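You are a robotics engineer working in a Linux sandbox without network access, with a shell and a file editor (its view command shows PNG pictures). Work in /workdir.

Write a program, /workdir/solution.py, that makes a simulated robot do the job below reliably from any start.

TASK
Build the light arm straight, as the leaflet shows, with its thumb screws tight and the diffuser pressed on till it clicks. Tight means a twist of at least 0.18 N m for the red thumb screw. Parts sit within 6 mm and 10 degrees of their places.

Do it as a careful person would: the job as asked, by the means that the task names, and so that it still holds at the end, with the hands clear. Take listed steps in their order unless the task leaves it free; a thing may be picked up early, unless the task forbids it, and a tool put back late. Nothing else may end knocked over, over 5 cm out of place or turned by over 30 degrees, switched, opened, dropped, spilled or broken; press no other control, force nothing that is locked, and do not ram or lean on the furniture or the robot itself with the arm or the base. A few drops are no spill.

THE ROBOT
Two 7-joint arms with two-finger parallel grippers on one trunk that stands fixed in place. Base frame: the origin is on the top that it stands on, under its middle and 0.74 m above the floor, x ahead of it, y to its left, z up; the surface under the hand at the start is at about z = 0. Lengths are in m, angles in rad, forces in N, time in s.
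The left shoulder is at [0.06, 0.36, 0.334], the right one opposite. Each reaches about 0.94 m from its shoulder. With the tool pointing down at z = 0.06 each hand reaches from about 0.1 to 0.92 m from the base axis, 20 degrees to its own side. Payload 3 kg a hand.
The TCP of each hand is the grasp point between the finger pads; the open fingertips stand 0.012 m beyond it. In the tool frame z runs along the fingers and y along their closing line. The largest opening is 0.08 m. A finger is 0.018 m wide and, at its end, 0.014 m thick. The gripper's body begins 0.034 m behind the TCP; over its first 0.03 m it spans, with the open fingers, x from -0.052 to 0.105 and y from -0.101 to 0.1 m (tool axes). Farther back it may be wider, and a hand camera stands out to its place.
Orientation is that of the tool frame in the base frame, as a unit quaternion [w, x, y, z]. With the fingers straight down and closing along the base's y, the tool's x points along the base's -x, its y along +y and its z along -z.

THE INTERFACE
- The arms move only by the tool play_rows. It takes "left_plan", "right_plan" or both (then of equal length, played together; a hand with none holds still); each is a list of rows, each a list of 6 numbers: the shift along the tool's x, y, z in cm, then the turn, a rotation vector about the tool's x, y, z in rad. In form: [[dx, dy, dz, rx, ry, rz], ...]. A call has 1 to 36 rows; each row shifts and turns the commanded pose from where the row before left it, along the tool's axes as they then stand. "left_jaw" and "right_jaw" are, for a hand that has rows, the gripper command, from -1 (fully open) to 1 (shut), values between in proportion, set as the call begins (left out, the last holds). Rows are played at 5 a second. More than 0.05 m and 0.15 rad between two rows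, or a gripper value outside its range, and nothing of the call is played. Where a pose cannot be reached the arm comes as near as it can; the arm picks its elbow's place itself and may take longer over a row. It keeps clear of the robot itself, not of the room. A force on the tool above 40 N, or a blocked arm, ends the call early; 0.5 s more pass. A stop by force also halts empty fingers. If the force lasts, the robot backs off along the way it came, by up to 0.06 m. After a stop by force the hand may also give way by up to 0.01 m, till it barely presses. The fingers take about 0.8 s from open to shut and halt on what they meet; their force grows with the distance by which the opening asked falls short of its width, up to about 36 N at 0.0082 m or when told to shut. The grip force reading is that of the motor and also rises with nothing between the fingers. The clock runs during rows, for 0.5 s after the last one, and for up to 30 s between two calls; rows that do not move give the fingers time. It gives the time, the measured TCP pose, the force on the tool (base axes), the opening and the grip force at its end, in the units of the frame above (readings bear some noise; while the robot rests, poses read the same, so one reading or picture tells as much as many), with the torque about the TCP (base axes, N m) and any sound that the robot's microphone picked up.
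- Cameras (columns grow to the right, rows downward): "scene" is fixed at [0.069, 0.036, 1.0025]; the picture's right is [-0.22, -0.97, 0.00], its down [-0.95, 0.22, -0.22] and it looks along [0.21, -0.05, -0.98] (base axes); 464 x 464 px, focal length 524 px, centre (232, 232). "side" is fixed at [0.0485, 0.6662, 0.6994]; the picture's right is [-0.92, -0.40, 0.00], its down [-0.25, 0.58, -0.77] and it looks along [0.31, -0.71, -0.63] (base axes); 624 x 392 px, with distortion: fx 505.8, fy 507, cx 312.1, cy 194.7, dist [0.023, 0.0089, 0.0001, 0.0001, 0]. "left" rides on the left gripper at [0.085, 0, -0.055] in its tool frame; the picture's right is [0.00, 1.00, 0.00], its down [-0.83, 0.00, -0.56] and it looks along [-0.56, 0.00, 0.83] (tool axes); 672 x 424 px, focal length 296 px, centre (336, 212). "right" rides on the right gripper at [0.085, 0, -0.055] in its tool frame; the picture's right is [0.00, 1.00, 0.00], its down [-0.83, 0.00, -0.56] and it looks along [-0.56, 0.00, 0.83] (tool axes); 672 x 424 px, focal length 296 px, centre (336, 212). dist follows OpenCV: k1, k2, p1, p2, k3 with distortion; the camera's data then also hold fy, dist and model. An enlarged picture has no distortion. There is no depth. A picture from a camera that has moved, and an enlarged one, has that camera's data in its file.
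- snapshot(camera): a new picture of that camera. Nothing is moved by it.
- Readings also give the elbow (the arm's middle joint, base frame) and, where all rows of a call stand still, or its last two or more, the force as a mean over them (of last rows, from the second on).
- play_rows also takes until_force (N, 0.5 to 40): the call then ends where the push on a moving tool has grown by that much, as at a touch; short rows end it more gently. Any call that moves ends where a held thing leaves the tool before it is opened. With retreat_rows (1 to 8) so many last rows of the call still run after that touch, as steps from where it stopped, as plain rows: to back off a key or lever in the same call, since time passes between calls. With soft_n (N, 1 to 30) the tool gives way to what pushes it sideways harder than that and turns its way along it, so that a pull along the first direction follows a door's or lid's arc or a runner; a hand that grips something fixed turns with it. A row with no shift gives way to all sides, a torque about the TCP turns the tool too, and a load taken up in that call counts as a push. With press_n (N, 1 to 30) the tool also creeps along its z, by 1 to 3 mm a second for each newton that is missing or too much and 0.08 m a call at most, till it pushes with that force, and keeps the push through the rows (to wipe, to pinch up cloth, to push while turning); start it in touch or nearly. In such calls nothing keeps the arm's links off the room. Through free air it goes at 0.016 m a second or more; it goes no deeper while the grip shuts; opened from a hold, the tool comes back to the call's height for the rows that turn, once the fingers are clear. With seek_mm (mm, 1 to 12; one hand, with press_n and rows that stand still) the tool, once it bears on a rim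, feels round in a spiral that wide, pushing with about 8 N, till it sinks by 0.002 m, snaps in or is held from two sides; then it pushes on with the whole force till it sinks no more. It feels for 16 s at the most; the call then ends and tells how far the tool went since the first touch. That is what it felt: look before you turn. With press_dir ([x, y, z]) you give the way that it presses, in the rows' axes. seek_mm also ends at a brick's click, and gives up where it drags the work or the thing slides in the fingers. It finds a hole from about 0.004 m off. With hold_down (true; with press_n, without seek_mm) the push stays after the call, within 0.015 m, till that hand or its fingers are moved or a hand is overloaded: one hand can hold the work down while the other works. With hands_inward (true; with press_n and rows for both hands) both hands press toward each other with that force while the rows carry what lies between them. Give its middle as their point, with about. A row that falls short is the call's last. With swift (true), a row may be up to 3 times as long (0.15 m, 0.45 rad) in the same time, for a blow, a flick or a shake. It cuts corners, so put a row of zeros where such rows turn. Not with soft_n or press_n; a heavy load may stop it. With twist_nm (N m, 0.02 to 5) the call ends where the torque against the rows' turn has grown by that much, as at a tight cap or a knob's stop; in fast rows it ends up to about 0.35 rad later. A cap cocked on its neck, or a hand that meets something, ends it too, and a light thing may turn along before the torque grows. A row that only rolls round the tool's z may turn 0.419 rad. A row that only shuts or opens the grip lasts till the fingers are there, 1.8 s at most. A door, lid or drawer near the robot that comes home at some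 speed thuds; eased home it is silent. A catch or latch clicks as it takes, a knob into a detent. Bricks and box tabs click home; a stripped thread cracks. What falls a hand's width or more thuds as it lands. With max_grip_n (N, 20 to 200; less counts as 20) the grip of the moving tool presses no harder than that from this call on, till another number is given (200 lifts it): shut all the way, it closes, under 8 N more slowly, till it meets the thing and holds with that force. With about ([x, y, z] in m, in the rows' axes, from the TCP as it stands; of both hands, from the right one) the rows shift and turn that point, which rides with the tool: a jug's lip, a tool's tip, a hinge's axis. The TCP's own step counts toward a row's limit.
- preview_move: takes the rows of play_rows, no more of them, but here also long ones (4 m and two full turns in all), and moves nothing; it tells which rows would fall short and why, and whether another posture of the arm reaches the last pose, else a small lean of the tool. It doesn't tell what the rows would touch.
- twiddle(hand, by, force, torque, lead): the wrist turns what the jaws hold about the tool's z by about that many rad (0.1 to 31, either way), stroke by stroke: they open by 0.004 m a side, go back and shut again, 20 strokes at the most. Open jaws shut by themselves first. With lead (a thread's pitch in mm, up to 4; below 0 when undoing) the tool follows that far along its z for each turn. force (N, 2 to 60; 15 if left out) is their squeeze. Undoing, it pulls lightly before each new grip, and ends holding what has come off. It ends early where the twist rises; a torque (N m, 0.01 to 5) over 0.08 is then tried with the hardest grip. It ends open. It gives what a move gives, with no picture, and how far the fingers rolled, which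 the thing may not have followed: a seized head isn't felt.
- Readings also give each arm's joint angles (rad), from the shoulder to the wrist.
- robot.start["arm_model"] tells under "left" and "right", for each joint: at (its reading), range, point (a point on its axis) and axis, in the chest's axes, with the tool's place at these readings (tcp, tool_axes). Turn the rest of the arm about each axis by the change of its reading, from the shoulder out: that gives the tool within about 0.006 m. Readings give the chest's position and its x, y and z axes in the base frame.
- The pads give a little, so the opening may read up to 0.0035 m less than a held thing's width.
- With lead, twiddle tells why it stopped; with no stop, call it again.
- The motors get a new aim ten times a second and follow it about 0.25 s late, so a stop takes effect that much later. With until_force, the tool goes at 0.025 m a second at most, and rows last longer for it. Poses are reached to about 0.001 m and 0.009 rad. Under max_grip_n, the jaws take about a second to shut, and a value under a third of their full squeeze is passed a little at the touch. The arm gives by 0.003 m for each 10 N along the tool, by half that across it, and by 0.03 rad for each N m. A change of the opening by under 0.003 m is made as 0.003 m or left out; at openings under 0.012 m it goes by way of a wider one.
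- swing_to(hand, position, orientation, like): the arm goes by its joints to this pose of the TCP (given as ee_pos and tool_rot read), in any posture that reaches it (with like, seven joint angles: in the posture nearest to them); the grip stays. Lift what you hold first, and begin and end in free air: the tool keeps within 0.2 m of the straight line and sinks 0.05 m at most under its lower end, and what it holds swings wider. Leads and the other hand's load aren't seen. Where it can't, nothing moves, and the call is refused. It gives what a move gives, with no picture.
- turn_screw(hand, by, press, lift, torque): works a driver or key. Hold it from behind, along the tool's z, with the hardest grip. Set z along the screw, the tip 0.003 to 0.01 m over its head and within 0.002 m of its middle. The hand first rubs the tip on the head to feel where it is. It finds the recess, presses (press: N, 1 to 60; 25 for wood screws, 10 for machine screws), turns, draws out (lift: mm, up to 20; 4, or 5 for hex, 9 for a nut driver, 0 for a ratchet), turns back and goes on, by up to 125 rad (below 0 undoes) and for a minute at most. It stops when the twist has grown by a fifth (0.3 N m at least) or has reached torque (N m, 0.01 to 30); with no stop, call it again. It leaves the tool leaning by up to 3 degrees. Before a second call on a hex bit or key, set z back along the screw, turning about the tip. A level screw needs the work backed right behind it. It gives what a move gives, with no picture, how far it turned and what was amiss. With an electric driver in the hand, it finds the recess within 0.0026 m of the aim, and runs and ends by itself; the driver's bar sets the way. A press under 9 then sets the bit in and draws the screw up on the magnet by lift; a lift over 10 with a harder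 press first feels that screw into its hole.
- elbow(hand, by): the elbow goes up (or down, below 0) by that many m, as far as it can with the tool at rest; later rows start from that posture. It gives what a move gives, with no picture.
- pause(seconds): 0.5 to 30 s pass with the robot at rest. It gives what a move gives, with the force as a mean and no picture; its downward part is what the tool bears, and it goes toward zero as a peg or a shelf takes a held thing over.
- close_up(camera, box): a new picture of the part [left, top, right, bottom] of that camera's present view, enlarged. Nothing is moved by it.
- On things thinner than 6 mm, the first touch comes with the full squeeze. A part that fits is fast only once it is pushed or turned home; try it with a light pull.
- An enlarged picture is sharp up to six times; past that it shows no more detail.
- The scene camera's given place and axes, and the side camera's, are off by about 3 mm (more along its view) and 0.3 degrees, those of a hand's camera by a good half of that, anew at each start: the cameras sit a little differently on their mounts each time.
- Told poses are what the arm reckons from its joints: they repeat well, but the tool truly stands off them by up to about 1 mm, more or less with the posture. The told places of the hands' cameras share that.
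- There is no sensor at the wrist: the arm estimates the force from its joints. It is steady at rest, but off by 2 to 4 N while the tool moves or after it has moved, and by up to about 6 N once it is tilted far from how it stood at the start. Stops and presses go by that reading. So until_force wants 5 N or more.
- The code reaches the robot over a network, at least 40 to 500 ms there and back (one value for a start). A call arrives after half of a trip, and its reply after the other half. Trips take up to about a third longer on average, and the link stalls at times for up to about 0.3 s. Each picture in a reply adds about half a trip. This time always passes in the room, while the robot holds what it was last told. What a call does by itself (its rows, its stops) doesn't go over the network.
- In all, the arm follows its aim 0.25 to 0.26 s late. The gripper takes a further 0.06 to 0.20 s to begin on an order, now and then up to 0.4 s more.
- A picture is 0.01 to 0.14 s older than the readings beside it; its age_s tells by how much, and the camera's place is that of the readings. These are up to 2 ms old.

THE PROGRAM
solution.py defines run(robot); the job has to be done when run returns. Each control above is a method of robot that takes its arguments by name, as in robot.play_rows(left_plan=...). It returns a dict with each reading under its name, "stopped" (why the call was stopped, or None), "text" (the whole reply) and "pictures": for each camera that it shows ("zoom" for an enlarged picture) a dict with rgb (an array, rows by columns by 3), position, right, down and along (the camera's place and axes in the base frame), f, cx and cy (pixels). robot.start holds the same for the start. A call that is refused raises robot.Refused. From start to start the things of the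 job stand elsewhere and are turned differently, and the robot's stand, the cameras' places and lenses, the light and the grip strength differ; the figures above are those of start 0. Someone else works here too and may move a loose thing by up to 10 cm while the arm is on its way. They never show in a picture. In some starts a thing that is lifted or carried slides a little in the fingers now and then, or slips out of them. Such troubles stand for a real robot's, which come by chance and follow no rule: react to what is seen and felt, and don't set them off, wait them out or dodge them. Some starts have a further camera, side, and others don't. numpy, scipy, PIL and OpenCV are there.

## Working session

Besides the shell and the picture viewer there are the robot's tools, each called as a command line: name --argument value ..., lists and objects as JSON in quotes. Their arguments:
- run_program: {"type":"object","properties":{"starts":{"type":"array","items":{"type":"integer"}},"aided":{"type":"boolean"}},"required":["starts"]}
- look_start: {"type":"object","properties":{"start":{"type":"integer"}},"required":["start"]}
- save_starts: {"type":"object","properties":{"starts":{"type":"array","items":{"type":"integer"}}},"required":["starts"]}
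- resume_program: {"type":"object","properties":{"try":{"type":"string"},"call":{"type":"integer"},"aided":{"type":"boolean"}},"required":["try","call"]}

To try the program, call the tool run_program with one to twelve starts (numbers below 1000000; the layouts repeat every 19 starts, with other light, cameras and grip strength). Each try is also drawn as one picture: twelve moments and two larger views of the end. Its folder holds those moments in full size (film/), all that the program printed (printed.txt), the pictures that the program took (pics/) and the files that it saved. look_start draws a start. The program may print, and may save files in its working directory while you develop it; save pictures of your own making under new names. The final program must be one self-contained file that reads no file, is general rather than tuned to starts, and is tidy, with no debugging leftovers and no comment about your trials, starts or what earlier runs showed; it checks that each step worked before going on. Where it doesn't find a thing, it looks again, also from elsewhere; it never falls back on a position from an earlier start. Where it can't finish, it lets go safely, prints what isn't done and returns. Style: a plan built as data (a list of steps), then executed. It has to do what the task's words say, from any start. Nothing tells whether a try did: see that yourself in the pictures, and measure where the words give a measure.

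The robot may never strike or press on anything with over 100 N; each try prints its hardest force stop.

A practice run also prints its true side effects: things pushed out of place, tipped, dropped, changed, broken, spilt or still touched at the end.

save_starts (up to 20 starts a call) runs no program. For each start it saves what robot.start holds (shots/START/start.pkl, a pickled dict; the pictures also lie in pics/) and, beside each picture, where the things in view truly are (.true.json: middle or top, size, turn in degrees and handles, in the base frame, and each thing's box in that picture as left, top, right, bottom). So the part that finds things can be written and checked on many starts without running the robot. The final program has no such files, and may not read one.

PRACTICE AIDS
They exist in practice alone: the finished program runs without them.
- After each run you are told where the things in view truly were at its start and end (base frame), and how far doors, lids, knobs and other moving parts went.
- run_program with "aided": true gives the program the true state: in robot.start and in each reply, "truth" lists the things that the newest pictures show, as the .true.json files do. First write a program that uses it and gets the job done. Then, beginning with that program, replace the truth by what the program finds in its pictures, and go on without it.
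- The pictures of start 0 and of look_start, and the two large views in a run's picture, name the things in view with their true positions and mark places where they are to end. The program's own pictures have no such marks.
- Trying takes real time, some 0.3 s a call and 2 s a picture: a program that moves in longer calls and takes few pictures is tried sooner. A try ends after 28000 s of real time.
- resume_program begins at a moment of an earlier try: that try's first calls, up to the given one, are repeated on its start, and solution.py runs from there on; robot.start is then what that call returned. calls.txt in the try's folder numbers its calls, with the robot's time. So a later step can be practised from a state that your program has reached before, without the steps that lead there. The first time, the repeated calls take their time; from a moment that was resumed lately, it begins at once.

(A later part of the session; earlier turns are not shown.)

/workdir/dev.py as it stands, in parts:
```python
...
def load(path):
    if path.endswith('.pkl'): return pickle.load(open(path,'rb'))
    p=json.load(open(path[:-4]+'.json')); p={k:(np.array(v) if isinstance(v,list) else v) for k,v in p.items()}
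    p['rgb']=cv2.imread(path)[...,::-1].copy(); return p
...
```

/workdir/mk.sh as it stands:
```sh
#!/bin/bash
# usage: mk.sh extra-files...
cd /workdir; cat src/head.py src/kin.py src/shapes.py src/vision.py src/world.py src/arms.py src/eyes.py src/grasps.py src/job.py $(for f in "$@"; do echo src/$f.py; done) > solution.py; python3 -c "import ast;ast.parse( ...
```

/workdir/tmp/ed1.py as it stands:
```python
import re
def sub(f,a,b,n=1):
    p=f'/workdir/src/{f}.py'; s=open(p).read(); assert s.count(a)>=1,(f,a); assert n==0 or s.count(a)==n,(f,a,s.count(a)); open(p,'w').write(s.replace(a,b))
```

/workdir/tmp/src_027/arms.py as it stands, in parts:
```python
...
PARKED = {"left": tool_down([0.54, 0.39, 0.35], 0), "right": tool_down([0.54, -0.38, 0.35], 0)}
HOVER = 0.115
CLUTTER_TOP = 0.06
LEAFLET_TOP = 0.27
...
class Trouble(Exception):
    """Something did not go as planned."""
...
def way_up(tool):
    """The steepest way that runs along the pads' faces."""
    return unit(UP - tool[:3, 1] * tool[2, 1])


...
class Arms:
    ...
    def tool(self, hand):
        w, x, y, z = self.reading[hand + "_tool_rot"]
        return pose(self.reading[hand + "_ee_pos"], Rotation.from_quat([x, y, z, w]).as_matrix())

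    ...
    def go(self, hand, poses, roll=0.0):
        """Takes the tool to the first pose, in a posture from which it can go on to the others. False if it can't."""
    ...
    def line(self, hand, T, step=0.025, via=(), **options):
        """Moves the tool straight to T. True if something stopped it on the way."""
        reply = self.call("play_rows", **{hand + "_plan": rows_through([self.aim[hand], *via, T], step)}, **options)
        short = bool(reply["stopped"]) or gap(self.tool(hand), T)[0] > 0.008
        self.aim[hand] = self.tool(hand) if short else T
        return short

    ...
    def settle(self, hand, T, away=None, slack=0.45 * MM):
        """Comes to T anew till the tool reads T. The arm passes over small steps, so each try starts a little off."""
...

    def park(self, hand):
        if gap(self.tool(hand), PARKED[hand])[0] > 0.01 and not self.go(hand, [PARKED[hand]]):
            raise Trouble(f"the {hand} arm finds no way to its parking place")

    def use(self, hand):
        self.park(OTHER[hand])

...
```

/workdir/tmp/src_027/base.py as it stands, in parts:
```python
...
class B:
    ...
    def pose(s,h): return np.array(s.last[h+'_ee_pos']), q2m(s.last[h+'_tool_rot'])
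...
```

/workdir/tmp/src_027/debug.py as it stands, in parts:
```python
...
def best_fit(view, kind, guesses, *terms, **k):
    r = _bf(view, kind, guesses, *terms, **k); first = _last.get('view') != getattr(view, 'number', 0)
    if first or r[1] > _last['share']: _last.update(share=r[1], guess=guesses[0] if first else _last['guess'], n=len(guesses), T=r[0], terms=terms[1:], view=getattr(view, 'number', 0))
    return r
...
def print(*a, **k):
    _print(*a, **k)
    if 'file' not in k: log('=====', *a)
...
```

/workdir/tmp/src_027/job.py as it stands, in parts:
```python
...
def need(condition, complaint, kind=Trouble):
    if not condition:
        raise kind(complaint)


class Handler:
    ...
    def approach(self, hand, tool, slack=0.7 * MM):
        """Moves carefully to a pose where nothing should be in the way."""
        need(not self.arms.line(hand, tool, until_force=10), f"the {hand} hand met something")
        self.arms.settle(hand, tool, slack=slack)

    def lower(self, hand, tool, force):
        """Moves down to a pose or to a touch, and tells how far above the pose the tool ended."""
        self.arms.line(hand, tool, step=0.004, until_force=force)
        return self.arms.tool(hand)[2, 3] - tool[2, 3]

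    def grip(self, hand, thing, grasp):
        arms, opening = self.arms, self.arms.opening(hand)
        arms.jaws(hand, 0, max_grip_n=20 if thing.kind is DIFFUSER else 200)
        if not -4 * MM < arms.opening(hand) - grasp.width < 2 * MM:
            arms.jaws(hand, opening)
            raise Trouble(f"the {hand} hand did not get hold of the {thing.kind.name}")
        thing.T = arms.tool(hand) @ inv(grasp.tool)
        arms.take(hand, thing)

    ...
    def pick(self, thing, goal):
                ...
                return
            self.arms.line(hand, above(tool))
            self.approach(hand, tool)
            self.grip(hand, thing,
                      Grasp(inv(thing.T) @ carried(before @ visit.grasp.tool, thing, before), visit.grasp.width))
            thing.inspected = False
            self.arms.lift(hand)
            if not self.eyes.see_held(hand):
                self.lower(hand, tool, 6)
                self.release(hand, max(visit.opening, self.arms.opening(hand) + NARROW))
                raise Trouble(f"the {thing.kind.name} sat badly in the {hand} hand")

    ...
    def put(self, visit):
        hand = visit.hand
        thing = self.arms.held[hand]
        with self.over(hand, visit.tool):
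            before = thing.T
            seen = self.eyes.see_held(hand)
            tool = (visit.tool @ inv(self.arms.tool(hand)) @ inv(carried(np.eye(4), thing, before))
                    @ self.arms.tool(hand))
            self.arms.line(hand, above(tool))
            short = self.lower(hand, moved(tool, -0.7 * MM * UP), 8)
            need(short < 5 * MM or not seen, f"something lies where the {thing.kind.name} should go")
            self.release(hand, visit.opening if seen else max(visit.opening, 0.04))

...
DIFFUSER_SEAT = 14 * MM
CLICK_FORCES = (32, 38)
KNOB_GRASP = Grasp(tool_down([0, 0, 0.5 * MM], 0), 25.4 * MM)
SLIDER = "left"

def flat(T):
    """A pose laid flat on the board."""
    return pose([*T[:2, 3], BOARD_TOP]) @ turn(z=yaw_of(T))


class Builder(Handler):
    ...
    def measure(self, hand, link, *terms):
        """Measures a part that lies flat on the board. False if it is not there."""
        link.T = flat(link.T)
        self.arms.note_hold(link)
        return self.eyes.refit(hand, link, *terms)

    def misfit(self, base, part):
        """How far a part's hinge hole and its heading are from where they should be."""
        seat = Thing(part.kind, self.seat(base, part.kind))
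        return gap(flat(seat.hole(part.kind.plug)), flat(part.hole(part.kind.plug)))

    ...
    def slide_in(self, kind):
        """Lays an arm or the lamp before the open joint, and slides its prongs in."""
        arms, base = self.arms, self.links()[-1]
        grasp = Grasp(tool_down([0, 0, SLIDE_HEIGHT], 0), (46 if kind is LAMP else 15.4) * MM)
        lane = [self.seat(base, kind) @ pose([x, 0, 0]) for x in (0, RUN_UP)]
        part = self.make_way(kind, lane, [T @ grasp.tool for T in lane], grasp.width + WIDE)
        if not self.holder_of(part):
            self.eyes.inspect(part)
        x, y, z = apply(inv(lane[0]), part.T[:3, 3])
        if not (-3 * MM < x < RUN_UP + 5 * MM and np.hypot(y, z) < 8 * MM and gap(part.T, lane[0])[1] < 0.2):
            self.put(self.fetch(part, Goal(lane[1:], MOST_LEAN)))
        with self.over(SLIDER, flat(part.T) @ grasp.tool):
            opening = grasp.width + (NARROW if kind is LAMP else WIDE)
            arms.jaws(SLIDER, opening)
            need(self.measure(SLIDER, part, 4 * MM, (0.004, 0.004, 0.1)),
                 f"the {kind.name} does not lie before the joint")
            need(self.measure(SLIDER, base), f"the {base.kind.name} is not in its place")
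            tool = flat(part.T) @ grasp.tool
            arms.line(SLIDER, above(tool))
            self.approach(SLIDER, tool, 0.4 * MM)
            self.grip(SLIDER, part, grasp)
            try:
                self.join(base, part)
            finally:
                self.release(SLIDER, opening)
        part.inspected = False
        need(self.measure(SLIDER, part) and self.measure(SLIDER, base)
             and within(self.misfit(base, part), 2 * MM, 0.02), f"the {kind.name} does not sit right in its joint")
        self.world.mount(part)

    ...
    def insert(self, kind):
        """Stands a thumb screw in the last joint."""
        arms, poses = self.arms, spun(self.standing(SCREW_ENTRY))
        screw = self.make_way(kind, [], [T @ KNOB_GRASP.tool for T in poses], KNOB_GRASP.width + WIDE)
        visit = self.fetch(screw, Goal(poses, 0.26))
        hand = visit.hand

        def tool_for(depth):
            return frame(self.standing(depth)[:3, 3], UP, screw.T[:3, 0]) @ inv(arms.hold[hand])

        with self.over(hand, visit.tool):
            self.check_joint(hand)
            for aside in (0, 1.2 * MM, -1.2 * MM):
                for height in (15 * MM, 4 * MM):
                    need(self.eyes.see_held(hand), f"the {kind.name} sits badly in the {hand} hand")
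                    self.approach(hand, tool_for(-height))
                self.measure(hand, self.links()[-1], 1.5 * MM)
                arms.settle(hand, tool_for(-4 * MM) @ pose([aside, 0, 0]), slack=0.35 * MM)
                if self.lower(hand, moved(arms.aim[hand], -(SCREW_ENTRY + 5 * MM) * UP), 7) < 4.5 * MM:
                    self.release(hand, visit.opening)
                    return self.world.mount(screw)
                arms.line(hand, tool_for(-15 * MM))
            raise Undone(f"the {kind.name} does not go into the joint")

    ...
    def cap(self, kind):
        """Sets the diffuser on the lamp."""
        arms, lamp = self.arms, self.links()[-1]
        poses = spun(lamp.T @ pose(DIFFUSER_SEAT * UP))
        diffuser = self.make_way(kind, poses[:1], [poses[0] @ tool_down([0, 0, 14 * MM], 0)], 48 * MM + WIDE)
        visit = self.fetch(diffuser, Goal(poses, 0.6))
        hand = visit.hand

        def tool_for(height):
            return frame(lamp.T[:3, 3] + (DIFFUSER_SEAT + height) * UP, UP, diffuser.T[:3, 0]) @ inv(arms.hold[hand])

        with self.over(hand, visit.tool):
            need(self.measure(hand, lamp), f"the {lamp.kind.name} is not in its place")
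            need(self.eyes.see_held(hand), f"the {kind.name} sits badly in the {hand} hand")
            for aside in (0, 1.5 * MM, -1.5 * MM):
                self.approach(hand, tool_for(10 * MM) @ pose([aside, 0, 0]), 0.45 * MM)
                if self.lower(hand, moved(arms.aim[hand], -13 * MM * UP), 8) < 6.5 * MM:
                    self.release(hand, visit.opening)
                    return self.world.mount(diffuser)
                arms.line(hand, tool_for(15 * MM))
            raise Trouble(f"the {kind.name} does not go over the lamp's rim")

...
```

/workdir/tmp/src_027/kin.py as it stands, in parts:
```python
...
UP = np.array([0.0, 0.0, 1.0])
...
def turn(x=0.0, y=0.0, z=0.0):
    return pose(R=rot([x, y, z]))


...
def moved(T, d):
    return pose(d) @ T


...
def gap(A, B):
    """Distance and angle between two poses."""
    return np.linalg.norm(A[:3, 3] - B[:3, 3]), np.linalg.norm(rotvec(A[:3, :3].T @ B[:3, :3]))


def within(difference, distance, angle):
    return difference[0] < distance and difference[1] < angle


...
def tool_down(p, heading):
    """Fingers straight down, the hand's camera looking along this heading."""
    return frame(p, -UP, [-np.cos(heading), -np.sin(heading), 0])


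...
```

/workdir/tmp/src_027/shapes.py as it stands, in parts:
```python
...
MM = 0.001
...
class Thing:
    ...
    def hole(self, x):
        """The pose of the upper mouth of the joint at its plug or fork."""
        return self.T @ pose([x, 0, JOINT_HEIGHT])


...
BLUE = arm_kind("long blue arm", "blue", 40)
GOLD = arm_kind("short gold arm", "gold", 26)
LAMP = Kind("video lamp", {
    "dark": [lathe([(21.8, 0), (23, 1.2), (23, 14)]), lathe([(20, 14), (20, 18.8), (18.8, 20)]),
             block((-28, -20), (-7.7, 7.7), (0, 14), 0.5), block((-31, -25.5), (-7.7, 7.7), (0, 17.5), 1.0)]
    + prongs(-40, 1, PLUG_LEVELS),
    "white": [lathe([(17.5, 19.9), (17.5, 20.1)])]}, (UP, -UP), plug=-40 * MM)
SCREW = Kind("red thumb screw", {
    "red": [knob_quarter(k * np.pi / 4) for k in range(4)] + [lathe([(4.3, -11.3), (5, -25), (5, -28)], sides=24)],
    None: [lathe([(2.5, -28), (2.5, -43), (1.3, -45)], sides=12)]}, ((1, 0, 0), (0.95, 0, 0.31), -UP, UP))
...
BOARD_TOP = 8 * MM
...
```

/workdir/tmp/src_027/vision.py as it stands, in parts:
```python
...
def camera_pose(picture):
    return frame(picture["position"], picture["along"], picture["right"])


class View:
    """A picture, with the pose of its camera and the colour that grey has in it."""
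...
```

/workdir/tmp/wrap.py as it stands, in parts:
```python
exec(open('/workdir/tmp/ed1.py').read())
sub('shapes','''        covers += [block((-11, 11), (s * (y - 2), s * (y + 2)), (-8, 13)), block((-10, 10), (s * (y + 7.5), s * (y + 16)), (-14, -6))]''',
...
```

View /workdir/tmp/m74.png

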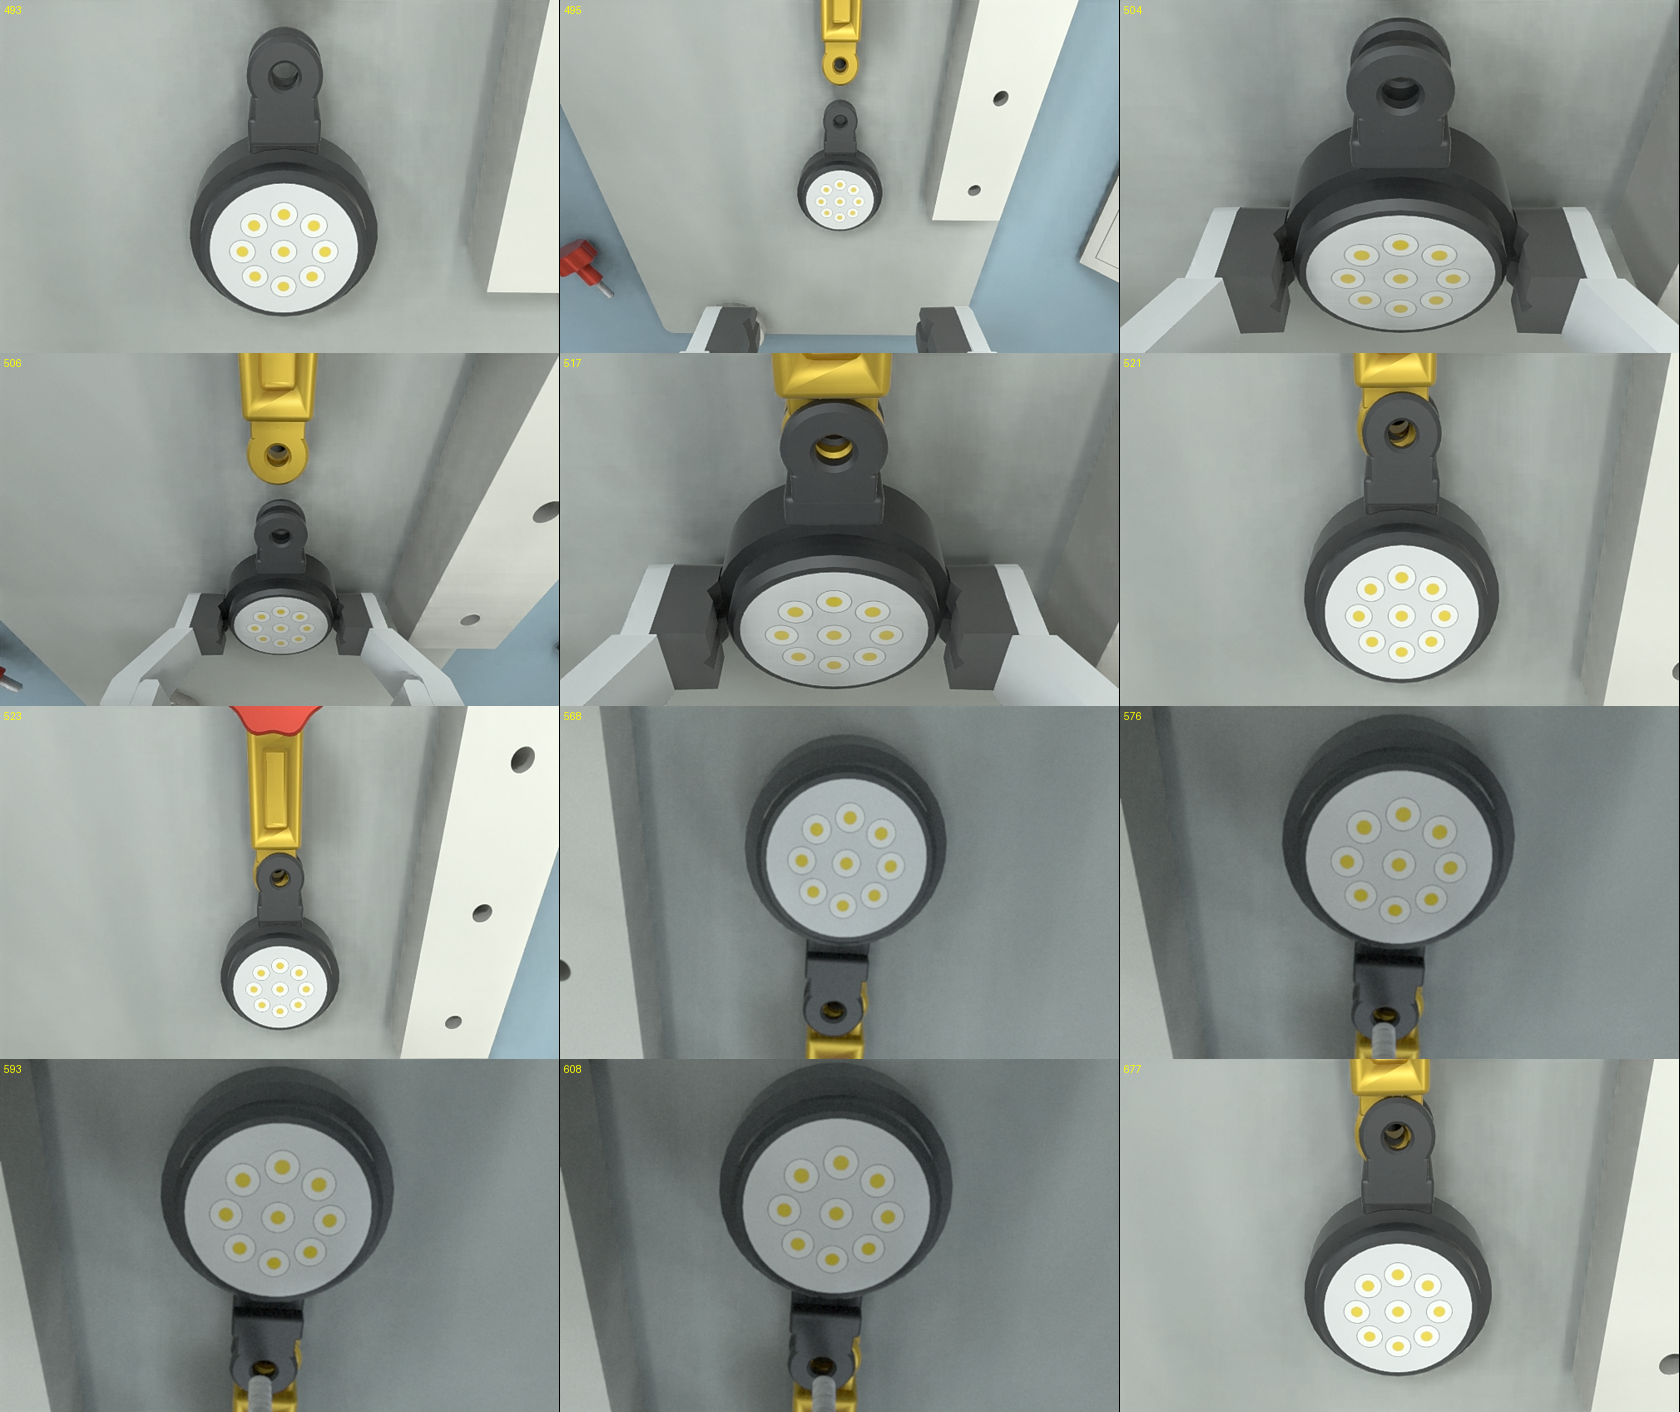

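```bash
cd /workdir && for r in 028_start74 028_start81 028_start83 028_start85 028_start88 028_start89; do echo "== $r"; grep -v pause runs/$r/log.txt | grep -B9 -A14 "did not get hold" | grep "REFIT\|SURVEYED\|max_grip\|=====" | cut -c1-230; done
```

```text
== 028_start74
REFIT True short gold arm share 0.89 (1) [271.3   -0.45   8.54] yaw -45.09 up [-0.03  -0.001  1.   ] moved [-0.42  0.86  0.75] 1.7deg [0.1s cpu]
   451.2 play_rows left {'left_plan': 1, 'left_jaw': 1.0, 'max_grip_n': 200} -> [271.4  -0.2  23. ] F[-1.3, -0.4, 0.8] w 0.0000 gf 33  (1.3s)
===== Trying to slide the short gold arm into the blue one: the left hand did not get hold of the short gold arm
== 028_start81
REFIT True white diffuser share 0.98 (1) [ 502.01 -309.     -0.23] yaw -0.55 up [0.001 0.002 1.   ] moved [-0.12  0.81 -0.06] 0.3deg [0.1s cpu]
  1121.4 play_rows right {'right_plan': 1, 'right_jaw': 1.0, 'max_grip_n': 20} -> [ 501.7 -308.9   13.4] F[-1.6, 1.8, 2.9] w 0.0000 gf 0  (1.7s)
===== Trying to set the diffuser on the lamp: the right hand did not get hold of the white diffuser
SURVEYED diffuser [ 474. -388.    8.] [0.3s cpu]
== 028_start83
REFIT True white diffuser share 0.97 (1) [ 302.76 -250.63    7.69] yaw 0.54 up [0.005 0.    1.   ] moved [-0.64  0.49  0.15] 0.4deg [0.1s cpu]
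  1179.4 play_rows left {'left_plan': 1, 'left_jaw': 1.0, 'max_grip_n': 20} -> [ 303.  -250.5   21.7] F[1.9, -1.3, 0.5] w 0.0000 gf 0  (2.1s)
===== Trying to set the diffuser on the lamp: the left hand did not get hold of the white diffuser
SURVEYED diffuser [ 377. -229.   16.] [0.3s cpu]
== 028_start85
REFIT True red thumb screw share 0.96 (1) [250.45 -12.26  21.24] yaw 104.74 up [ 0.998 -0.049  0.031] moved [-2.14 -0.17 -0.44] 3.0deg [0.1s cpu]
   953.1 play_rows right {'right_plan': 1, 'right_jaw': 1.0, 'max_grip_n': 200} -> [269.3   6.9  24.4] F[-1.0, 0.4, 3.7] w 0.0000 gf 21  (0.8s)
===== Trying to stand the third thumb screw in its joint: the right hand did not get hold of the red thumb screw
SURVEYED thumb [264. -47.  17.]; diffuser [ 301. -254.   14.] [0.5s cpu]
== 028_start88
REFIT True short gold arm share 0.88 (1) [225.3  103.36   7.97] yaw -45.14 up [ 0.018 -0.001  1.   ] moved [ 0.17 -1.52 -0.1 ] 1.0deg [0.1s cpu]
   482.6 play_rows right {'right_plan': 1, 'right_jaw': 1.0, 'max_grip_n': 200} -> [225.6 103.3  23. ] F[-2.3, 0.5, 0.5] w 0.0000 gf 22  (1.3s)
===== Trying to slide the short gold arm into the blue one: the right hand did not get hold of the short gold arm
SURVEYED thumb [454. -28.   9.]; gold [258.  40.  17.]; thumb [ 333. -320.   23.]; lamp [ 268. -296.   17.]; diffuser [ 134. -216.    8.] [1.9s cpu]
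== 028_start89
REFIT True long blue arm share 0.83 (1) [365.07  53.18   7.72] yaw -89.65 up [ 0. -0.  1.] moved [ 1.29 -0.13 -0.28] 0.3deg [0.1s cpu]
   536.1 play_rows left {'left_plan': 1, 'left_jaw': 1.0, 'max_grip_n': 200} -> [366.1 -38.5  28.2] F[-1.2, -0.6, -0.7] w 0.0000 gf 22  (1.2s)
===== Trying to slide the short gold arm into the blue one: the left hand did not get hold of the short gold arm
SURVEYED thumb [447. 127.  17.]; gold [294. -43.  17.]; lamp [ 286. -238.   19.]; diffuser [ 382. -246.   15.]; thumb [ 518. -247.   17.] [1.6s cpu]
```

```bash
cd /workdir && grep -v pause runs/028_start87/log.txt | grep -B32 -A22 "finds no way" | cut -c1-230; sed -n 1,84p src/world.py; sed -n 130,150p src/world.py
```

```text
         >> stopped: the twist at the wrist rose to the torque asked for
         stopped: the twist at the wrist rose to the torque asked for
   745.4 play_rows right {'right_plan': 6} -> [313.7  12.1 114.7] F[-1.4, 0.7, 0.0] w 0.0384 gf 0  (1.5s)
  view 70 right f 803
REFIT True short gold arm share 0.73 (6) [313.35 -12.81   7.61] yaw -90.31 up [-0.     0.002  1.   ] moved [-0.09  0.21 -0.39] 0.3deg [0.3s cpu]
  view 71 right f 1172
REFIT True red thumb screw share 0.97 (1) [313.13  12.76  53.18] yaw -0.75 up [0.001 0.001 1.   ] moved [-0.31 -0.19 -0.73] 0.8deg [0.1s cpu]
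===== Done: tighten the second thumb screw
SURVEY
   751.4 swing_to right {} -> [ 539.9 -379.9  350. ] F[-0.9, 0.3, -0.5] w 0.0384 gf 0 q[-0.07 -0.22  0.03  2.27  0.01  1.09 -0.05] (2.3s)
  view 72 scene f 752
     identify red thumb screw 0.96 [ 152.05 -171.7    15.41] yaw -132.37 up [0.853 0.423 0.307]
     identify video lamp 0.03 [ 310.35 -190.3     8.03] yaw 117.14 up [-0. -0.  1.]
     identify video lamp 0.27 [ 267.16 -265.3    25.3 ] yaw 17.37 up [-0.065 -0.368 -0.928]
     identify video lamp -0.00 [ 165.94 -232.15    7.19] yaw -91.30 up [-0.009  0.085  0.996]
     identify white diffuser 0.89 [ 312.64 -184.63    8.  ] yaw 7.56 up [-0.001 -0.     1.   ]
  view 73 scene f 738
     identify red thumb screw 0.97 [ 152.28 -171.85   17.14] yaw -27.56 up [ 0.878 -0.315  0.36 ]
     identify video lamp 0.81 [ 266.04 -267.98   -0.  ] yaw 7.51 up [-0.  0.  1.]
SURVEYED diffuser [ 313. -185.   16.]; thumb [ 159. -192.    9.]; lamp [ 254. -270.   10.] [1.9s cpu]
INSPECT video lamp [ 266.04 -267.98   -0.  ] yaw 7.51 up [-0.  0.  1.]
   757.2 swing_to left {} -> [551.7 159.7 290. ] F[-0.1, 0.3, 0.5] w 0.0225 gf 0 q[ 0.24  0.    0.18  2.17 -0.12  0.99 -0.07] (1.7s)
   759.2 swing_to left {} -> [520.4  13.  272.5] F[-1.1, 0.9, -0.2] w 0.0225 gf 0 q[ 0.46  0.15  0.2   2.05 -0.09  0.95 -0.03] (1.3s)
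   760.9 swing_to left {} -> [ 252.8 -229.3  120.1] F[-1.3, 0.5, 0.8] w 0.0225 gf 0 q[ 1.01  0.52  0.26  1.95 -0.2   0.7  -0.18] (1.2s)
  view 74 left f 1172
     identify video lamp 0.92 [ 267.15 -266.94   -0.25] yaw 7.81 up [0.001 0.004 1.   ]
INSPECTED [1.0s cpu]
PICKING video lamp goal: left tool [ 232.5 -271.8   18.1] z [-0.17 -0.02 -0.98] y [-0.14  0.99  0.  ] lean 10 open 30 cost 1.11 | grasp [-35.    0.   18.4] z [-0.17  0.   -0.98] w 16.0 [2.7s cpu]
   767.3 swing_to left {} -> [ 317.3 -232.4  162.4] F[-1.4, 1.5, -1.1] w 0.0225 gf 0 q[ 0.99  0.46  0.18  1.93 -0.11  0.65  0.56] (3.7s)
   769.9 swing_to left {} -> [ 232.7 -272.4  114.8] F[-1.1, 1.2, 0.7] w 0.0225 gf 0 q[1.06 0.63 0.24 1.76 0.04 0.8  1.36] (2.2s)
   771.3 swing_to left {} -> [ 232.8 -272.   115.3] F[-2.1, 1.0, -0.6] w 0.0225 gf 0 q[ 0.81  0.69  0.52  1.76 -0.22  0.81  1.52] (0.9s)
   772.3 swing_to left {} -> [ 232.7 -271.8  115.2] F[-1.3, 1.2, -1.0] w 0.0225 gf 0 q[ 0.71  0.73  0.63  1.76 -0.33  0.83  1.59] (0.9s)
===== Trying to slide the lamp into the gold arm: the left arm finds no way there
SURVEY
   775.0 swing_to left {} -> [481.5 -43.  220.8] F[-0.1, 0.1, -0.2] w 0.0225 gf 0 q[ 0.48  0.27  0.33  2.03 -0.28  0.92  0.8 ] (1.9s)
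   777.7 swing_to left {} -> [539.8 389.5 349.6] F[-1.9, -0.2, -1.2] w 0.0225 gf 0 q[ 0.01 -0.21 -0.07  2.26 -0.02  1.09 -0.05] (2.3s)
  view 75 scene f 752
     identify red thumb screw 0.95 [ 151.94 -171.75   15.33] yaw -27.14 up [ 0.902 -0.298  0.311]
     identify video lamp 0.04 [ 310.86 -190.01    8.05] yaw 114.97 up [-0.001 -0.001  1.   ]
     identify video lamp 0.00 [ 267.88 -265.12    0.  ] yaw 15.00 up [0. 0. 1.]
     identify video lamp -0.00 [ 156.97 -224.85    8.35] yaw -87.50 up [0.092 0.012 0.996]
     identify white diffuser 0.89 [ 312.67 -184.64    8.02] yaw 0.48 up [ 0.003 -0.     1.   ]
  view 76 scene f 738
     identify red thumb screw 0.96 [ 152.24 -171.82   17.7 ] yaw -125.02 up [0.844 0.396 0.362]
     identify video lamp 0.82 [ 266.06 -267.99   -0.01] yaw 7.57 up [-0.  0.  1.]
SURVEYED diffuser [ 313. -185.   16.]; thumb [ 159. -192.   10.]; lamp [ 254. -270.   10.] [2.0s cpu]
INSPECT video lamp [ 266.06 -267.99   -0.01] yaw 7.57 up [-0.  0.  1.]
   783.6 swing_to left {} -> [557.7 183.9 328.6] F[-1.3, 0.8, 0.8] w 0.0225 gf 0 q[ 0.22 -0.02  0.15  2.09 -0.09  1.14 -0.09] (1.7s)
   786.3 swing_to left {} -> [ 253.9 -229.5  120.3] F[-1.4, 1.2, -0.4] w 0.0225 gf 0 q[ 1.01  0.52  0.25  1.94 -0.19  0.7  -0.19] (2.1s)
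  view 77 left f 1164
     identify video lamp 0.92 [ 267.27 -267.04   -0.17] yaw 7.83 up [0.001 0.004 1.   ]
INSPECTED [1.0s cpu]
PICKING video lamp goal: left tool [ 232.6 -271.9   18.2] z [-0.17 -0.02 -0.98] y [ 0.14 -0.99 -0.  ] lean 10 open 30 cost 1.16 | grasp [-35.    0.   18.4] z [-0.17  0.   -0.98] w 16.0 [3.2s cpu]
   795.1 swing_to left {} -> [ 232.9 -272.7  115.1] F[-0.3, 2.1, -0.4] w 0.0225 gf 0 q[ 0.94  0.65  0.37  1.77 -0.07  0.79 -1.71] (6.7s)
   796.2 play_rows left {'left_plan': 1, 'left_jaw': 0.25} -> [ 232.9 -272.7  115. ] F[-0.3, 2.1, -0.6] w 0.0303 gf 0  (0.7s)


# ---------------------------------------------------------------- what is where
PARTS = {SCREW: 3, BLUE: 1, GOLD: 1, LAMP: 1, DIFFUSER: 1}
SURE = 0.6
MOUNTS = Kind("robot's mounts", {None: [lathe([(56, 0), (56, 70)], sides=12), block((-90, 78), (-30, 30), (0, 104))]
                                 + [block((-95, 140), (s * 265, s * 455), (0, 25)) for s in (1, -1)]})
DIFFUSER_FLIP = pose([0, 0, 10.8 * MM]) @ turn(x=np.pi)  # Turns it over within the same outline.
HOLDER_SEATS = [pose([x * MM, 68 * MM, 50.5 * MM]) for x in (99.5, 143.5, 187.5)]


class World:
    def __init__(self):
        self.board = self.holder = self.leaflet = None
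        self.mounts = Thing(MOUNTS, np.eye(4))
        self.built, self.loose, self.wanted = [], [], dict(PARTS)

    def set_board(self, T):
        self.board, self.holder = Thing(BOARD, T), Thing(HOLDER, T)

    @property
    def room(self):
        """The far wall's x and the right wall's y."""
        return self.board.middle[:2] + [0.40, -0.62]

    def things(self, without=()):
        return [thing for thing in [self.holder] + self.built + self.loose if thing not in without]

    def missing(self, kind):
        return self.wanted[kind] - sum(thing.kind is kind for thing in self.loose)

    def forget(self, thing):
        self.loose = [other for other in self.loose if other is not thing]

    def mount(self, thing):
        self.loose.remove(thing)
        self.built.append(thing)
        self.wanted[thing.kind] -= 1

    def unmount(self):
        self.loose.append(self.built.pop())
        self.wanted[self.loose[-1].kind] += 1

    def weld(self):
        """From now on the last link and its tight screw count as one thing."""
        link, screw = self.built[-2:]
        knob = [Solid(apply(inv(link.T) @ screw.T, piece.corners)) for piece in SCREW.layers["red"]]
        kind = Kind(link.kind.name, {"red": knob, **link.kind.layers}, plug=link.kind.plug, fork=link.kind.fork)
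        self.built[-2:] = [Thing(kind, link.T)]

    def solids(self, without=()):
        return [pair for thing in self.things(without) + [self.leaflet, self.mounts] for pair in thing.solids]

    def inside_board(self, P):
        """How far within the board's edge these points are."""
        low, high = BOARD.corners.min(0), BOARD.corners.max(0)
        return -box_distance(apply(inv(self.board.T), P)[..., :2], low[:2], high[:2])

    def ground(self, P, margin=0.0):
        return np.where(self.inside_board(P) > -margin, BOARD_TOP, 0.0)

    def altitude(self, P):
        """How high a thing with these points floats above the ground. At the board's edge, either level will do."""
        return np.clip(0, *((P[:, 2] - self.ground(P, margin)).min() for margin in (2.5 * MM, -2.5 * MM)))

    def on_table(self, P):
        return (P[..., 0] > 0.02) & (P[..., 0] < self.room[0]) & (P[..., 1] > self.room[1]) & (P[..., 1] < 0.55)

    def maps(self, view, hiders):
        """The evidence for loose things in a view."""
        ground = view.on_level(np.stack(np.mgrid[:view.shape[0], :view.shape[1]][::-1], -1), BOARD_TOP)
        grow = int(np.clip(2 * MM / view.pixel(view.on_level(view.centre, 0)), 1, 12))
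        known = self.on_table(ground) & ~view.mask([pair for pair in hiders if pair[0] not in HOLDER.solids], grow)
        holder = view.mask(self.holder.solids, grow)
        maps = evidence(view, known & ~holder, self.inside_board(ground) > 0)
        maps["red"] += known * holder * np.clip(likeness("red", view.rgb) / 0.2, 0, 1)
        return maps

    def rested(self, view, kind, T, hiders):
        """Fits a thing once more, now with the knowledge that it lies on the ground."""
        up = max(kind.ups, key=lambda axis: axis @ T[2, :3])
        inside = self.inside_board(apply(T, kind.points))
        flat = kind is not SCREW and up @ T[2, :3] > 0.95 and not inside.min() < 2 * MM < inside.max() + 4 * MM
        middle = apply(T, kind.middle)
        return max(rated, key=lambda pair: pair[0], default=(0.0, None))

    def search(self, view, hiders):
        """Adds those of the missing things that lie well within the view to the loose ones."""
        maps = self.maps(view, hiders)
        for kind in PARTS:
            passed = 0
            while self.missing(kind) and passed < 3 and len(candidates := spots(view, maps, kind, passed + 1)) > passed:
                score, T = self.identify(view, maps, kind, candidates[passed], hiders)
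                if score < SURE or not view.shows(view.project(apply(T, kind.extremes)), 3).all():
                    passed += 1
                    continue
                self.loose.append(Thing(kind, T))
                hiders = hiders + self.loose[-1].solids
                covered = view.mask(self.loose[-1].solids, 2)
                for image in maps.values():
                    image[covered] = 0
```

```bash
cd /workdir && cat > tmp/t74.py <<'EOF'
exec(open('/workdir/dev.py').read())
def V(n):
    p=load(f'/workdir/runs/027_start74/pics/{n}_zoom.png'); return View(p,camera_pose(p),np.median(p['rgb'].reshape(-1,3),axis=0))
gold=Thing(GOLD,pose([0.364,-0.013,BOARD_TOP])@turn(z=-np.pi/2)); lamp=Thing(LAMP,pose([0.364,-0.079,BOARD_TOP])@turn(z=-np.pi/2))
blue=Thing(BLUE,pose([0.364,0.053,BOARD_TOP])@turn(z=-np.pi/2)); screw=Thing(SCREW,pose([0.364,0.013,0.0535]))
for a,b in ((521,523),(677,679),(711,713)):
    try:
        for _ in range(2):
            lamp.T,s1=best_fit(V(a),LAMP,[flat(lamp.T)],gold.solids,3*MM,(3*MM,3*MM,MM),(0.004,0.004,0.03))
            gold.T,s2=best_fit(V(b),GOLD,[flat(gold.T)],lamp.solids+blue.solids+screw.solids,3*MM,(3*MM,3*MM,MM),(0.004,0.004,0.03),jointed=True)
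        print(a,b,round(s1,2),round(s2,2),np.round((lamp.hole(LAMP.plug)-gold.hole(GOLD.fork))[:3,3]*1000,2))
    except Exception as e: print(a,e)
EOF
python3 tmp/t74.py
cat > tmp/ch.py <<'EOF'
exec(open('/workdir/tmp/ed1.py').read())
# a hand that holds something waits low
sub('arms','''HOVER = 0.115
''','''WAITING = {"left": tool_down([0.36, 0.37, 0.13], 0), "right": tool_down([0.36, -0.37, 0.13], 0)}
HOVER = 0.115
''')
sub('arms','''    def park(self, hand):
        if gap(self.tool(hand), PARKED[hand])[0] > 0.01 and not self.go(hand, [PARKED[hand]]):
            raise Trouble(f"the {hand} arm finds no way to its parking place")
''','''    def park(self, hand):
        """Takes a hand out of the way. One that holds something stays low, so that nothing can fall far."""
        places = [WAITING[hand], PARKED[hand]] if self.held[hand] else [PARKED[hand]]
        if not any(gap(self.tool(hand), T)[0] < 0.01 or self.go(hand, [T]) for T in places):
            raise Trouble(f"the {hand} arm finds no way to its parking place")
''')
# gentle setting down
sub('job','''    def grip(self, hand, thing, grasp):
''','''    def set_down(self, hand, tool):
        """Lowers a held thing, the last bit slowly, and tells how far above the pose the tool ended."""
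        if not self.arms.line(hand, moved(tool, 4 * MM * way_up(tool)), step=0.004, until_force=8):
            self.arms.line(hand, moved(tool, -0.7 * MM * UP), step=0.001, until_force=8)
        return self.arms.tool(hand)[2, 3] - tool[2, 3]

    def grip(self, hand, thing, grasp):
''')
sub('job','''                self.lower(hand, tool, 6)
''','''                self.set_down(hand, tool)
''')
sub('job','''            short = self.lower(hand, moved(tool, -0.7 * MM * UP), 8)
            need(short < 5 * MM or not seen, f"something lies where the {thing.kind.name} should go")
''','''            need(self.set_down(hand, tool) < 4.5 * MM or not seen,
                 f"something lies where the {thing.kind.name} should go")
''')
# joint check and nudges
sub('job','''        need(self.measure(SLIDER, part) and self.measure(SLIDER, base)
             and within(self.misfit(base, part), 2 * MM, 0.02), f"the {kind.name} does not sit right in its joint")
''','''        slack = min(1 + 0.15 * arms.failures, 2) * MM
        need(self.measure(SLIDER, part) and self.measure(SLIDER, base)
             and within(self.misfit(base, part), slack, 0.02), f"the {kind.name} does not sit right in its joint")
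''')
sub('job','''CLICK_FORCES = (32, 38)
''','''CLICK_FORCES = (32, 38)
NUDGES = np.array([[0, 0, 0], [1, 0, 0], [-1, 0, 0], [0, 1, 0], [0, -1, 0]]) * MM
''')
sub('job','''            for aside in (0, 1.2 * MM, -1.2 * MM):
''','''            for nudge in 1.2 * NUDGES:
''')
sub('job','''arms.settle(hand, tool_for(-4 * MM) @ pose([aside, 0, 0]), slack=0.35 * MM)''','''arms.settle(hand, moved(tool_for(-4 * MM), nudge), slack=0.35 * MM)''')
sub('job','''            for aside in (0, 1.5 * MM, -1.5 * MM):
                self.approach(hand, tool_for(10 * MM) @ pose([aside, 0, 0]), 0.45 * MM)
''','''            for nudge in 1.5 * NUDGES:
                self.approach(hand, moved(tool_for(10 * MM), nudge), 0.45 * MM)
''')
EOF
python3 tmp/ch.py && ./mk.sh debug; sed -n 1,200p fake.py | head -150
```

```text
521 523 0.81 0.95 [ 1.24 -0.59 -1.08]
677 679 0.81 0.96 [ 1.12  0.05 -1.22]
711 713 0.82 0.96 [ 0.34 -0.38 -1.14]
2216 solution.py
"""Crude stand-in for the robot, to find crashes and planner gaps offline."""
import sys,os,json,glob,time
os.makedirs('/workdir/tmp/fk%s'%sys.argv[1],exist_ok=True); 
src=''.join(open(f'/workdir/src/{f}.py').read() for f in ('head','kin','shapes','vision','world','arms','eyes','grasps','job','debug'))
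os.chdir('/workdir/tmp/fk%s'%sys.argv[1]); open('s.py','w').write(src); exec(compile(src,os.path.abspath('s.py'),'exec'))
cv2.setNumThreads(1)
S=int(sys.argv[1]); rng=np.random.default_rng(S+int(os.environ.get('SEED',0))); SLIP=float(os.environ.get('SLIP',0)); MOVE=float(os.environ.get('MOVE',0))
KINDS={k.name:k for k in (BLUE,GOLD,LAMP,SCREW,DIFFUSER,GRIP)}
COL=dict(red=(170,30,25),blue=(25,70,150),gold=(190,150,30),dark=(35,35,38),white=(200,200,195),grey=(140,142,138)); COL[None]=(120,120,120)
class Fake:
    class Refused(Exception): pass
    def __init__(s):
        tr={}
        for f in glob.glob(f'/workdir/shots/{S%19}/pics/*.true.json'):
            for t in json.load(open(f))['things']: tr[(t['name'],tuple(t['centre']))]=t
        tr=list(tr.values()); g=[t for t in tr if t['name']=='hand grip'][0]; l=[t for t in tr if 'leaflet' in t['name']][0]
        w=s.w=World(); w.set_board(pose([g['centre'][0],g['centre'][1]-0.0525,0.008])@turn(z=-np.pi/2)); w.built=[Thing(GRIP,w.board.T)]
        w.leaflet=Thing(LEAFLET,pose([*l['centre'][:2],0])@turn(z=np.radians(l['yaw']+90))@pose([-0.0965,0,0]))
        for t in tr:
            K=KINDS.get(t['name'])
            if K not in PARTS: continue
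            p=np.array(t['centre']); p[2]=w.ground(p); yaw=np.radians(t['yaw'])
            if K is SCREW:
                if t['tilt']==0: T=min((w.board.T@h for h in HOLDER_SEATS),key=lambda T:np.linalg.norm(T[:2,3]-p[:2]))
                else: T=K.lying(K.ups[2 if t['tilt']>170 else 1 if t['tilt']<80 else 0],yaw+np.pi*rng.integers(2),p)
            else: T=K.lying(UP,yaw,p)
            P=apply(T,K.points); T=moved(T,-UP*min(0,(P[:,2]-w.ground(P)).min()))
            w.loose.append(Thing(K,T))
        s.q={'left':np.array([0.098,-0.487,0.016,2.506,0.01,1.122,0.11]),'right':np.array([0.248,0.281,0.075,1.829,-0.023,1.033,0.333])}
        s.T={h:tool_at(h,s.q[h]) for h in HANDS}; s.o=dict.fromkeys(HANDS,0.08); s.held={}; s.t=0; s.start=s.reply(); s.said=set()
    def reply(s,stopped=None):
        r=dict(stopped=stopped,text='',time_s=s.t)
        for h in HANDS:
            x,y,z,w=Rotation.from_matrix(s.T[h][:3,:3]).as_quat()
            r.update({h+'_ee_pos':s.T[h][:3,3].tolist(),h+'_tool_rot':[w,x,y,z],h+'_joint angles':s.q[h].tolist(),h+'_gripper_width':s.o[h],h+'_gripper_force':0,h+'_contact_force':[0,0,0]})
        return r
    def warn(s,m):
        if m[:30] not in s.said: print('!!! FAKE',m,'t=%.0f'%s.t)
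        s.said.add(m[:30])
    def set(s,h,T,like=None):
        Q=postures(h,T); like=s.q[h] if like is None else like
        if not len(Q): s.warn('unreachable'); return
        s.q[h]=Q[np.linalg.norm(Q-like,axis=1).argmin()]; s.T[h]=T
        if h in s.held: s.held[h][0].T=T@s.held[h][1]
        mine=s.held.get(h,[None])[0]
        for t in s.w.things():
            if t is not mine and np.linalg.norm(t.middle-T[:3,3])<0.25 and hand_distance(T,s.o[h],t.points)<-0.0003: s.warn(f'{h} hits {t.kind.name} {hand_distance(T,s.o[h],t.points)*1000:.1f}')
        P=hand_points(T,s.o[h])
        if s.w.leaflet.distance(P).min()<0: s.warn(f'{h} hits leaflet')
        if (P[:,2]-s.w.ground(P)).min()<0: s.warn(f'{h} hits ground')
        if hand_distance(s.T[OTHER[h]],s.o[OTHER[h]],P)<0: s.warn('hands collide')
    def pause(s,seconds): s.t+=seconds; return s.reply()
    def preview_move(s,**k): return dict(text='every row is in reach')
    def drop(s,t,spread=0.0):
        P=t.points; K=t.kind
        if K is SCREW and t.T[2,2]>0.95 and abs(t.T[2,3]-0.0585)<0.002: return
        if K is DIFFUSER and any(o.kind is LAMP and np.linalg.norm(o.T[:3,3]+0.014*UP-t.T[:3,3])<0.003 for o in s.w.loose): return
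        low=(P[:,2]-s.w.ground(P)).min()
        if low<0.002 and max(t.T[2,:3]@u for u in K.ups)>0.99 or K is SCREW and low<0.002 and abs(t.T[2,2])<0.4: t.T=moved(t.T,-low*UP); return
        for _ in range(200):
            p=t.middle+rng.normal(0,0.03,3); p[2]=s.w.ground(p); T=K.lying(K.ups[rng.integers(len(K.ups))],rng.uniform(0,7),p); n=Thing(K,T)
            if all(o is t or n.distance(o.points).min()>0.002 for o in s.w.things()) and abs(s.w.inside_board(p))>K.radius and s.w.leaflet.distance(n.points).min()>0.002: break
        t.T=T; print('--- FAKE: fell',K.name,desc(T))
    def swing_to(s,hand,position,orientation,like):
        w,x,y,z=orientation; T=pose(position,Rotation.from_quat([x,y,z,w]).as_matrix()); q0=s.q[hand]; s.t+=3
        if rng.random()<float(os.environ.get('REF',0.03)): raise s.Refused('no way')
        for q in np.linspace(q0,like,6)[1:-1]: s.set(hand,tool_at(hand,q),q)
        if hand in s.held and rng.random()<SLIP:
            t=s.held.pop(hand)[0]; s.o[hand]=0; s.drop(t); return s.reply('the held thing left the tool')
        s.set(hand,T,np.array(like))
        if hand not in s.held and rng.random()<MOVE:
            t=min(s.w.loose,key=lambda t:np.linalg.norm(t.middle-T[:3,3]))
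            if abs(apply(inv(s.w.board.T),t.middle)[1])>0.004 and all(t is not v[0] for v in s.held.values()): t.T=moved(t.T,0.01*UP); s.drop(t)
        return s.reply()
    def play_rows(s,until_force=None,max_grip_n=None,press_n=None,press_dir=None,**k):
        h='left' if 'left_plan' in k else 'right'; s.t+=0.5+0.2*len(k[h+'_plan'])
        assert len(k[h+'_plan'])<=36 and all(np.linalg.norm(r[:3])<=5 and np.linalg.norm(r[3:])<=0.15 for r in k[h+'_plan'])
        if h+'_jaw' in k:
            o=(1-k[h+'_jaw'])*0.04
            if o>s.o[h] and h in s.held:
                t=s.held.pop(h)[0]
                if not any(v[0] is t for v in s.held.values()): s.drop(t)
            elif o<s.o[h]:
                for t in s.w.loose:
                    P=apply(inv(s.T[h]),t.points); P=P[(np.abs(P-[0,0,0.003])<[0.009,s.o[h]/2,0.009]).all(1)]
                    if len(P)>3 and np.ptp(P[:,1])>o:
                        o=np.ptp(P[:,1]); 
                        if t.kind is SCREW and o<0.02 and o>0.0122:
                            ax=inv(s.T[h])[:3,:3]@t.T[:3,2]; c=apply(t.T,[0,0,-0.006]); t.T=pose(c,rot(s.T[h][:3,:3]@np.cross(ax,[0,np.sign(ax[1]),0])))@pose(-c)@t.T; o=0.012
                            P=apply(inv(s.T[h]),c[None])
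                        t.T=moved(t.T,-s.T[h][:3,1]*(P[:,1].max()+P[:,1].min())/2); s.held[h]=(t,inv(s.T[h])@t.T)
            s.o[h]=o
        for r in k[h+'_plan']:
            if not any(r): continue
            n=4 if until_force else 1; T0=s.T[h]
            for i in range(1,n+1):
                T=T0@pose(np.array(r[:3])/100*i/n,rot(np.array(r[3:])*i/n))
                if until_force and T[2,3]<s.T[h][2,3]-1e-4:
                    if h in s.held and len(s.held)==1:
                        t,H=s.held[h]; z=(T@H)[2,3]
                        if t.kind is SCREW and (T@H)[2,2]>0.95 and z<0.0583 or t.kind is DIFFUSER and z<0.0218 and abs(apply(inv(s.w.board.T),t.middle)[1])<0.004: return s.reply('force')
                    elif s.o[h]==0 and until_force==5:
                        if min(hand_distance(T,0,t.points) for t in s.w.loose)<0: return s.reply('force')
                    elif s.o[h]==0 and T[2,3]<0.0503: return dict(s.reply('force'),text='heard: snap')
                if press_n:
                    t=min(s.w.loose,key=lambda t:t.distance(s.T[h][None,:3,3])[0]); t.T=moved(t.T,(T-s.T[h])[:3,3])
                s.set(h,T)
        return s.reply()
    def twiddle(s,hand,by,torque,lead):
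        t=min((t for t in s.w.loose if t.kind is SCREW),key=lambda t:np.linalg.norm(t.T[:3,3]-s.T[hand][:3,3])); s.t+=60
        d=min(0.0024,t.T[2,3]-0.0535); t.T=moved(t.T,-d*UP); s.o[hand]=0.0385; s.set(hand,moved(s.T[hand],-d*UP))
        return s.reply('the twist at the wrist rose to the torque asked for' if d<0.0024 else None)
    def shot(s,camera,box=None):
        if camera=='scene': C=frame([0.069,0.036,1.0025],[0.21,-0.05,-0.98],[-0.22,-0.97,0]); W,H,f=464,464,524
        else: C=s.T[camera]@frame([0.085,0,-0.055],[-0.5625,0,0.8268],[0,1,0]); W,H,f=672,424,296
        cx,cy=W/2,H/2
        if box: k=W/(box[2]-box[0]); cx,cy,f=(cx-box[0])*k,(cy-box[1])*k,f*k
        pic=dict(position=C[:3,3],right=C[:3,0],down=C[:3,1],along=C[:3,2],f=f*2,cx=cx*2,cy=cy*2,rgb=np.zeros((2*H,2*W,3),np.uint8)); v=View(pic,C,1); im=pic['rgb']; im[:]=(95,120,138)
        def draw(P,c):
            d=v.local(P)[:,2]
            if d.max()<0.02: return
            if d.min()<0.02:
                a,b=P[d>=0.02],P[d<0.02]; da,db=d[d>=0.02][:,None,None],d[d<0.02][None,:,None]
                P=np.vstack([a,(a[:,None]+(b[None]-a[:,None])*(da-0.02)/(da-db)).reshape(-1,3)])
            fill(im,v.project(P),c)
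        draw(apply(s.w.board.T,BOARD.corners),COL['grey']); draw(apply(s.w.leaflet.T,LEAFLET.corners),(175,172,165))
        items=[]
        for t in s.w.things():
            for col,ps in t.kind.layers.items():
                for p in ps: P=apply(t.T,p.corners); items.append((np.linalg.norm(t.middle-v.eye)+(0 if t.kind is not SCREW else -0.01),np.linalg.norm(P.mean(0)-v.eye),P,COL[col]))
        for h in HANDS:
            hs=hand_solids(s.T[h],s.o[h])
            for p,T in link_solids(h,s.q[h])*(h!=camera)+hs[:4 if h==camera else None]:
                P=apply(T,p.corners); items.append((np.linalg.norm(P.mean(0)-v.eye)-0.004,0,P,(190,195,195)))
            for p in pads(s.o[h]).layers['dark']: P=apply(s.T[h],p.corners); items.append((np.linalg.norm(P.mean(0)-v.eye)-0.03*(h==camera and h not in s.held),0,P,COL['dark']))
        for _,_,P,c in sorted(items,key=lambda i:(-i[0],-i[1])): draw(P,c)
        pic.update(rgb=cv2.resize(im,(W,H),interpolation=cv2.INTER_AREA),f=f,cx=cx,cy=cy); return pic
    def snapshot(s,camera): return dict(pictures={camera:s.shot(camera)})
    def close_up(s,camera,box): return dict(pictures={'zoom':s.shot(camera,box)})
r=Fake(); t0=time.time(); run(r)
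print('layout',S,'sim %.0f s, cpu %.0f s, %d views'%(r.t,time.time()-t0,_N['view']))
for t in r.w.loose: print('  ',t.kind.name,desc(inv(r.w.board.T)@t.T))
```

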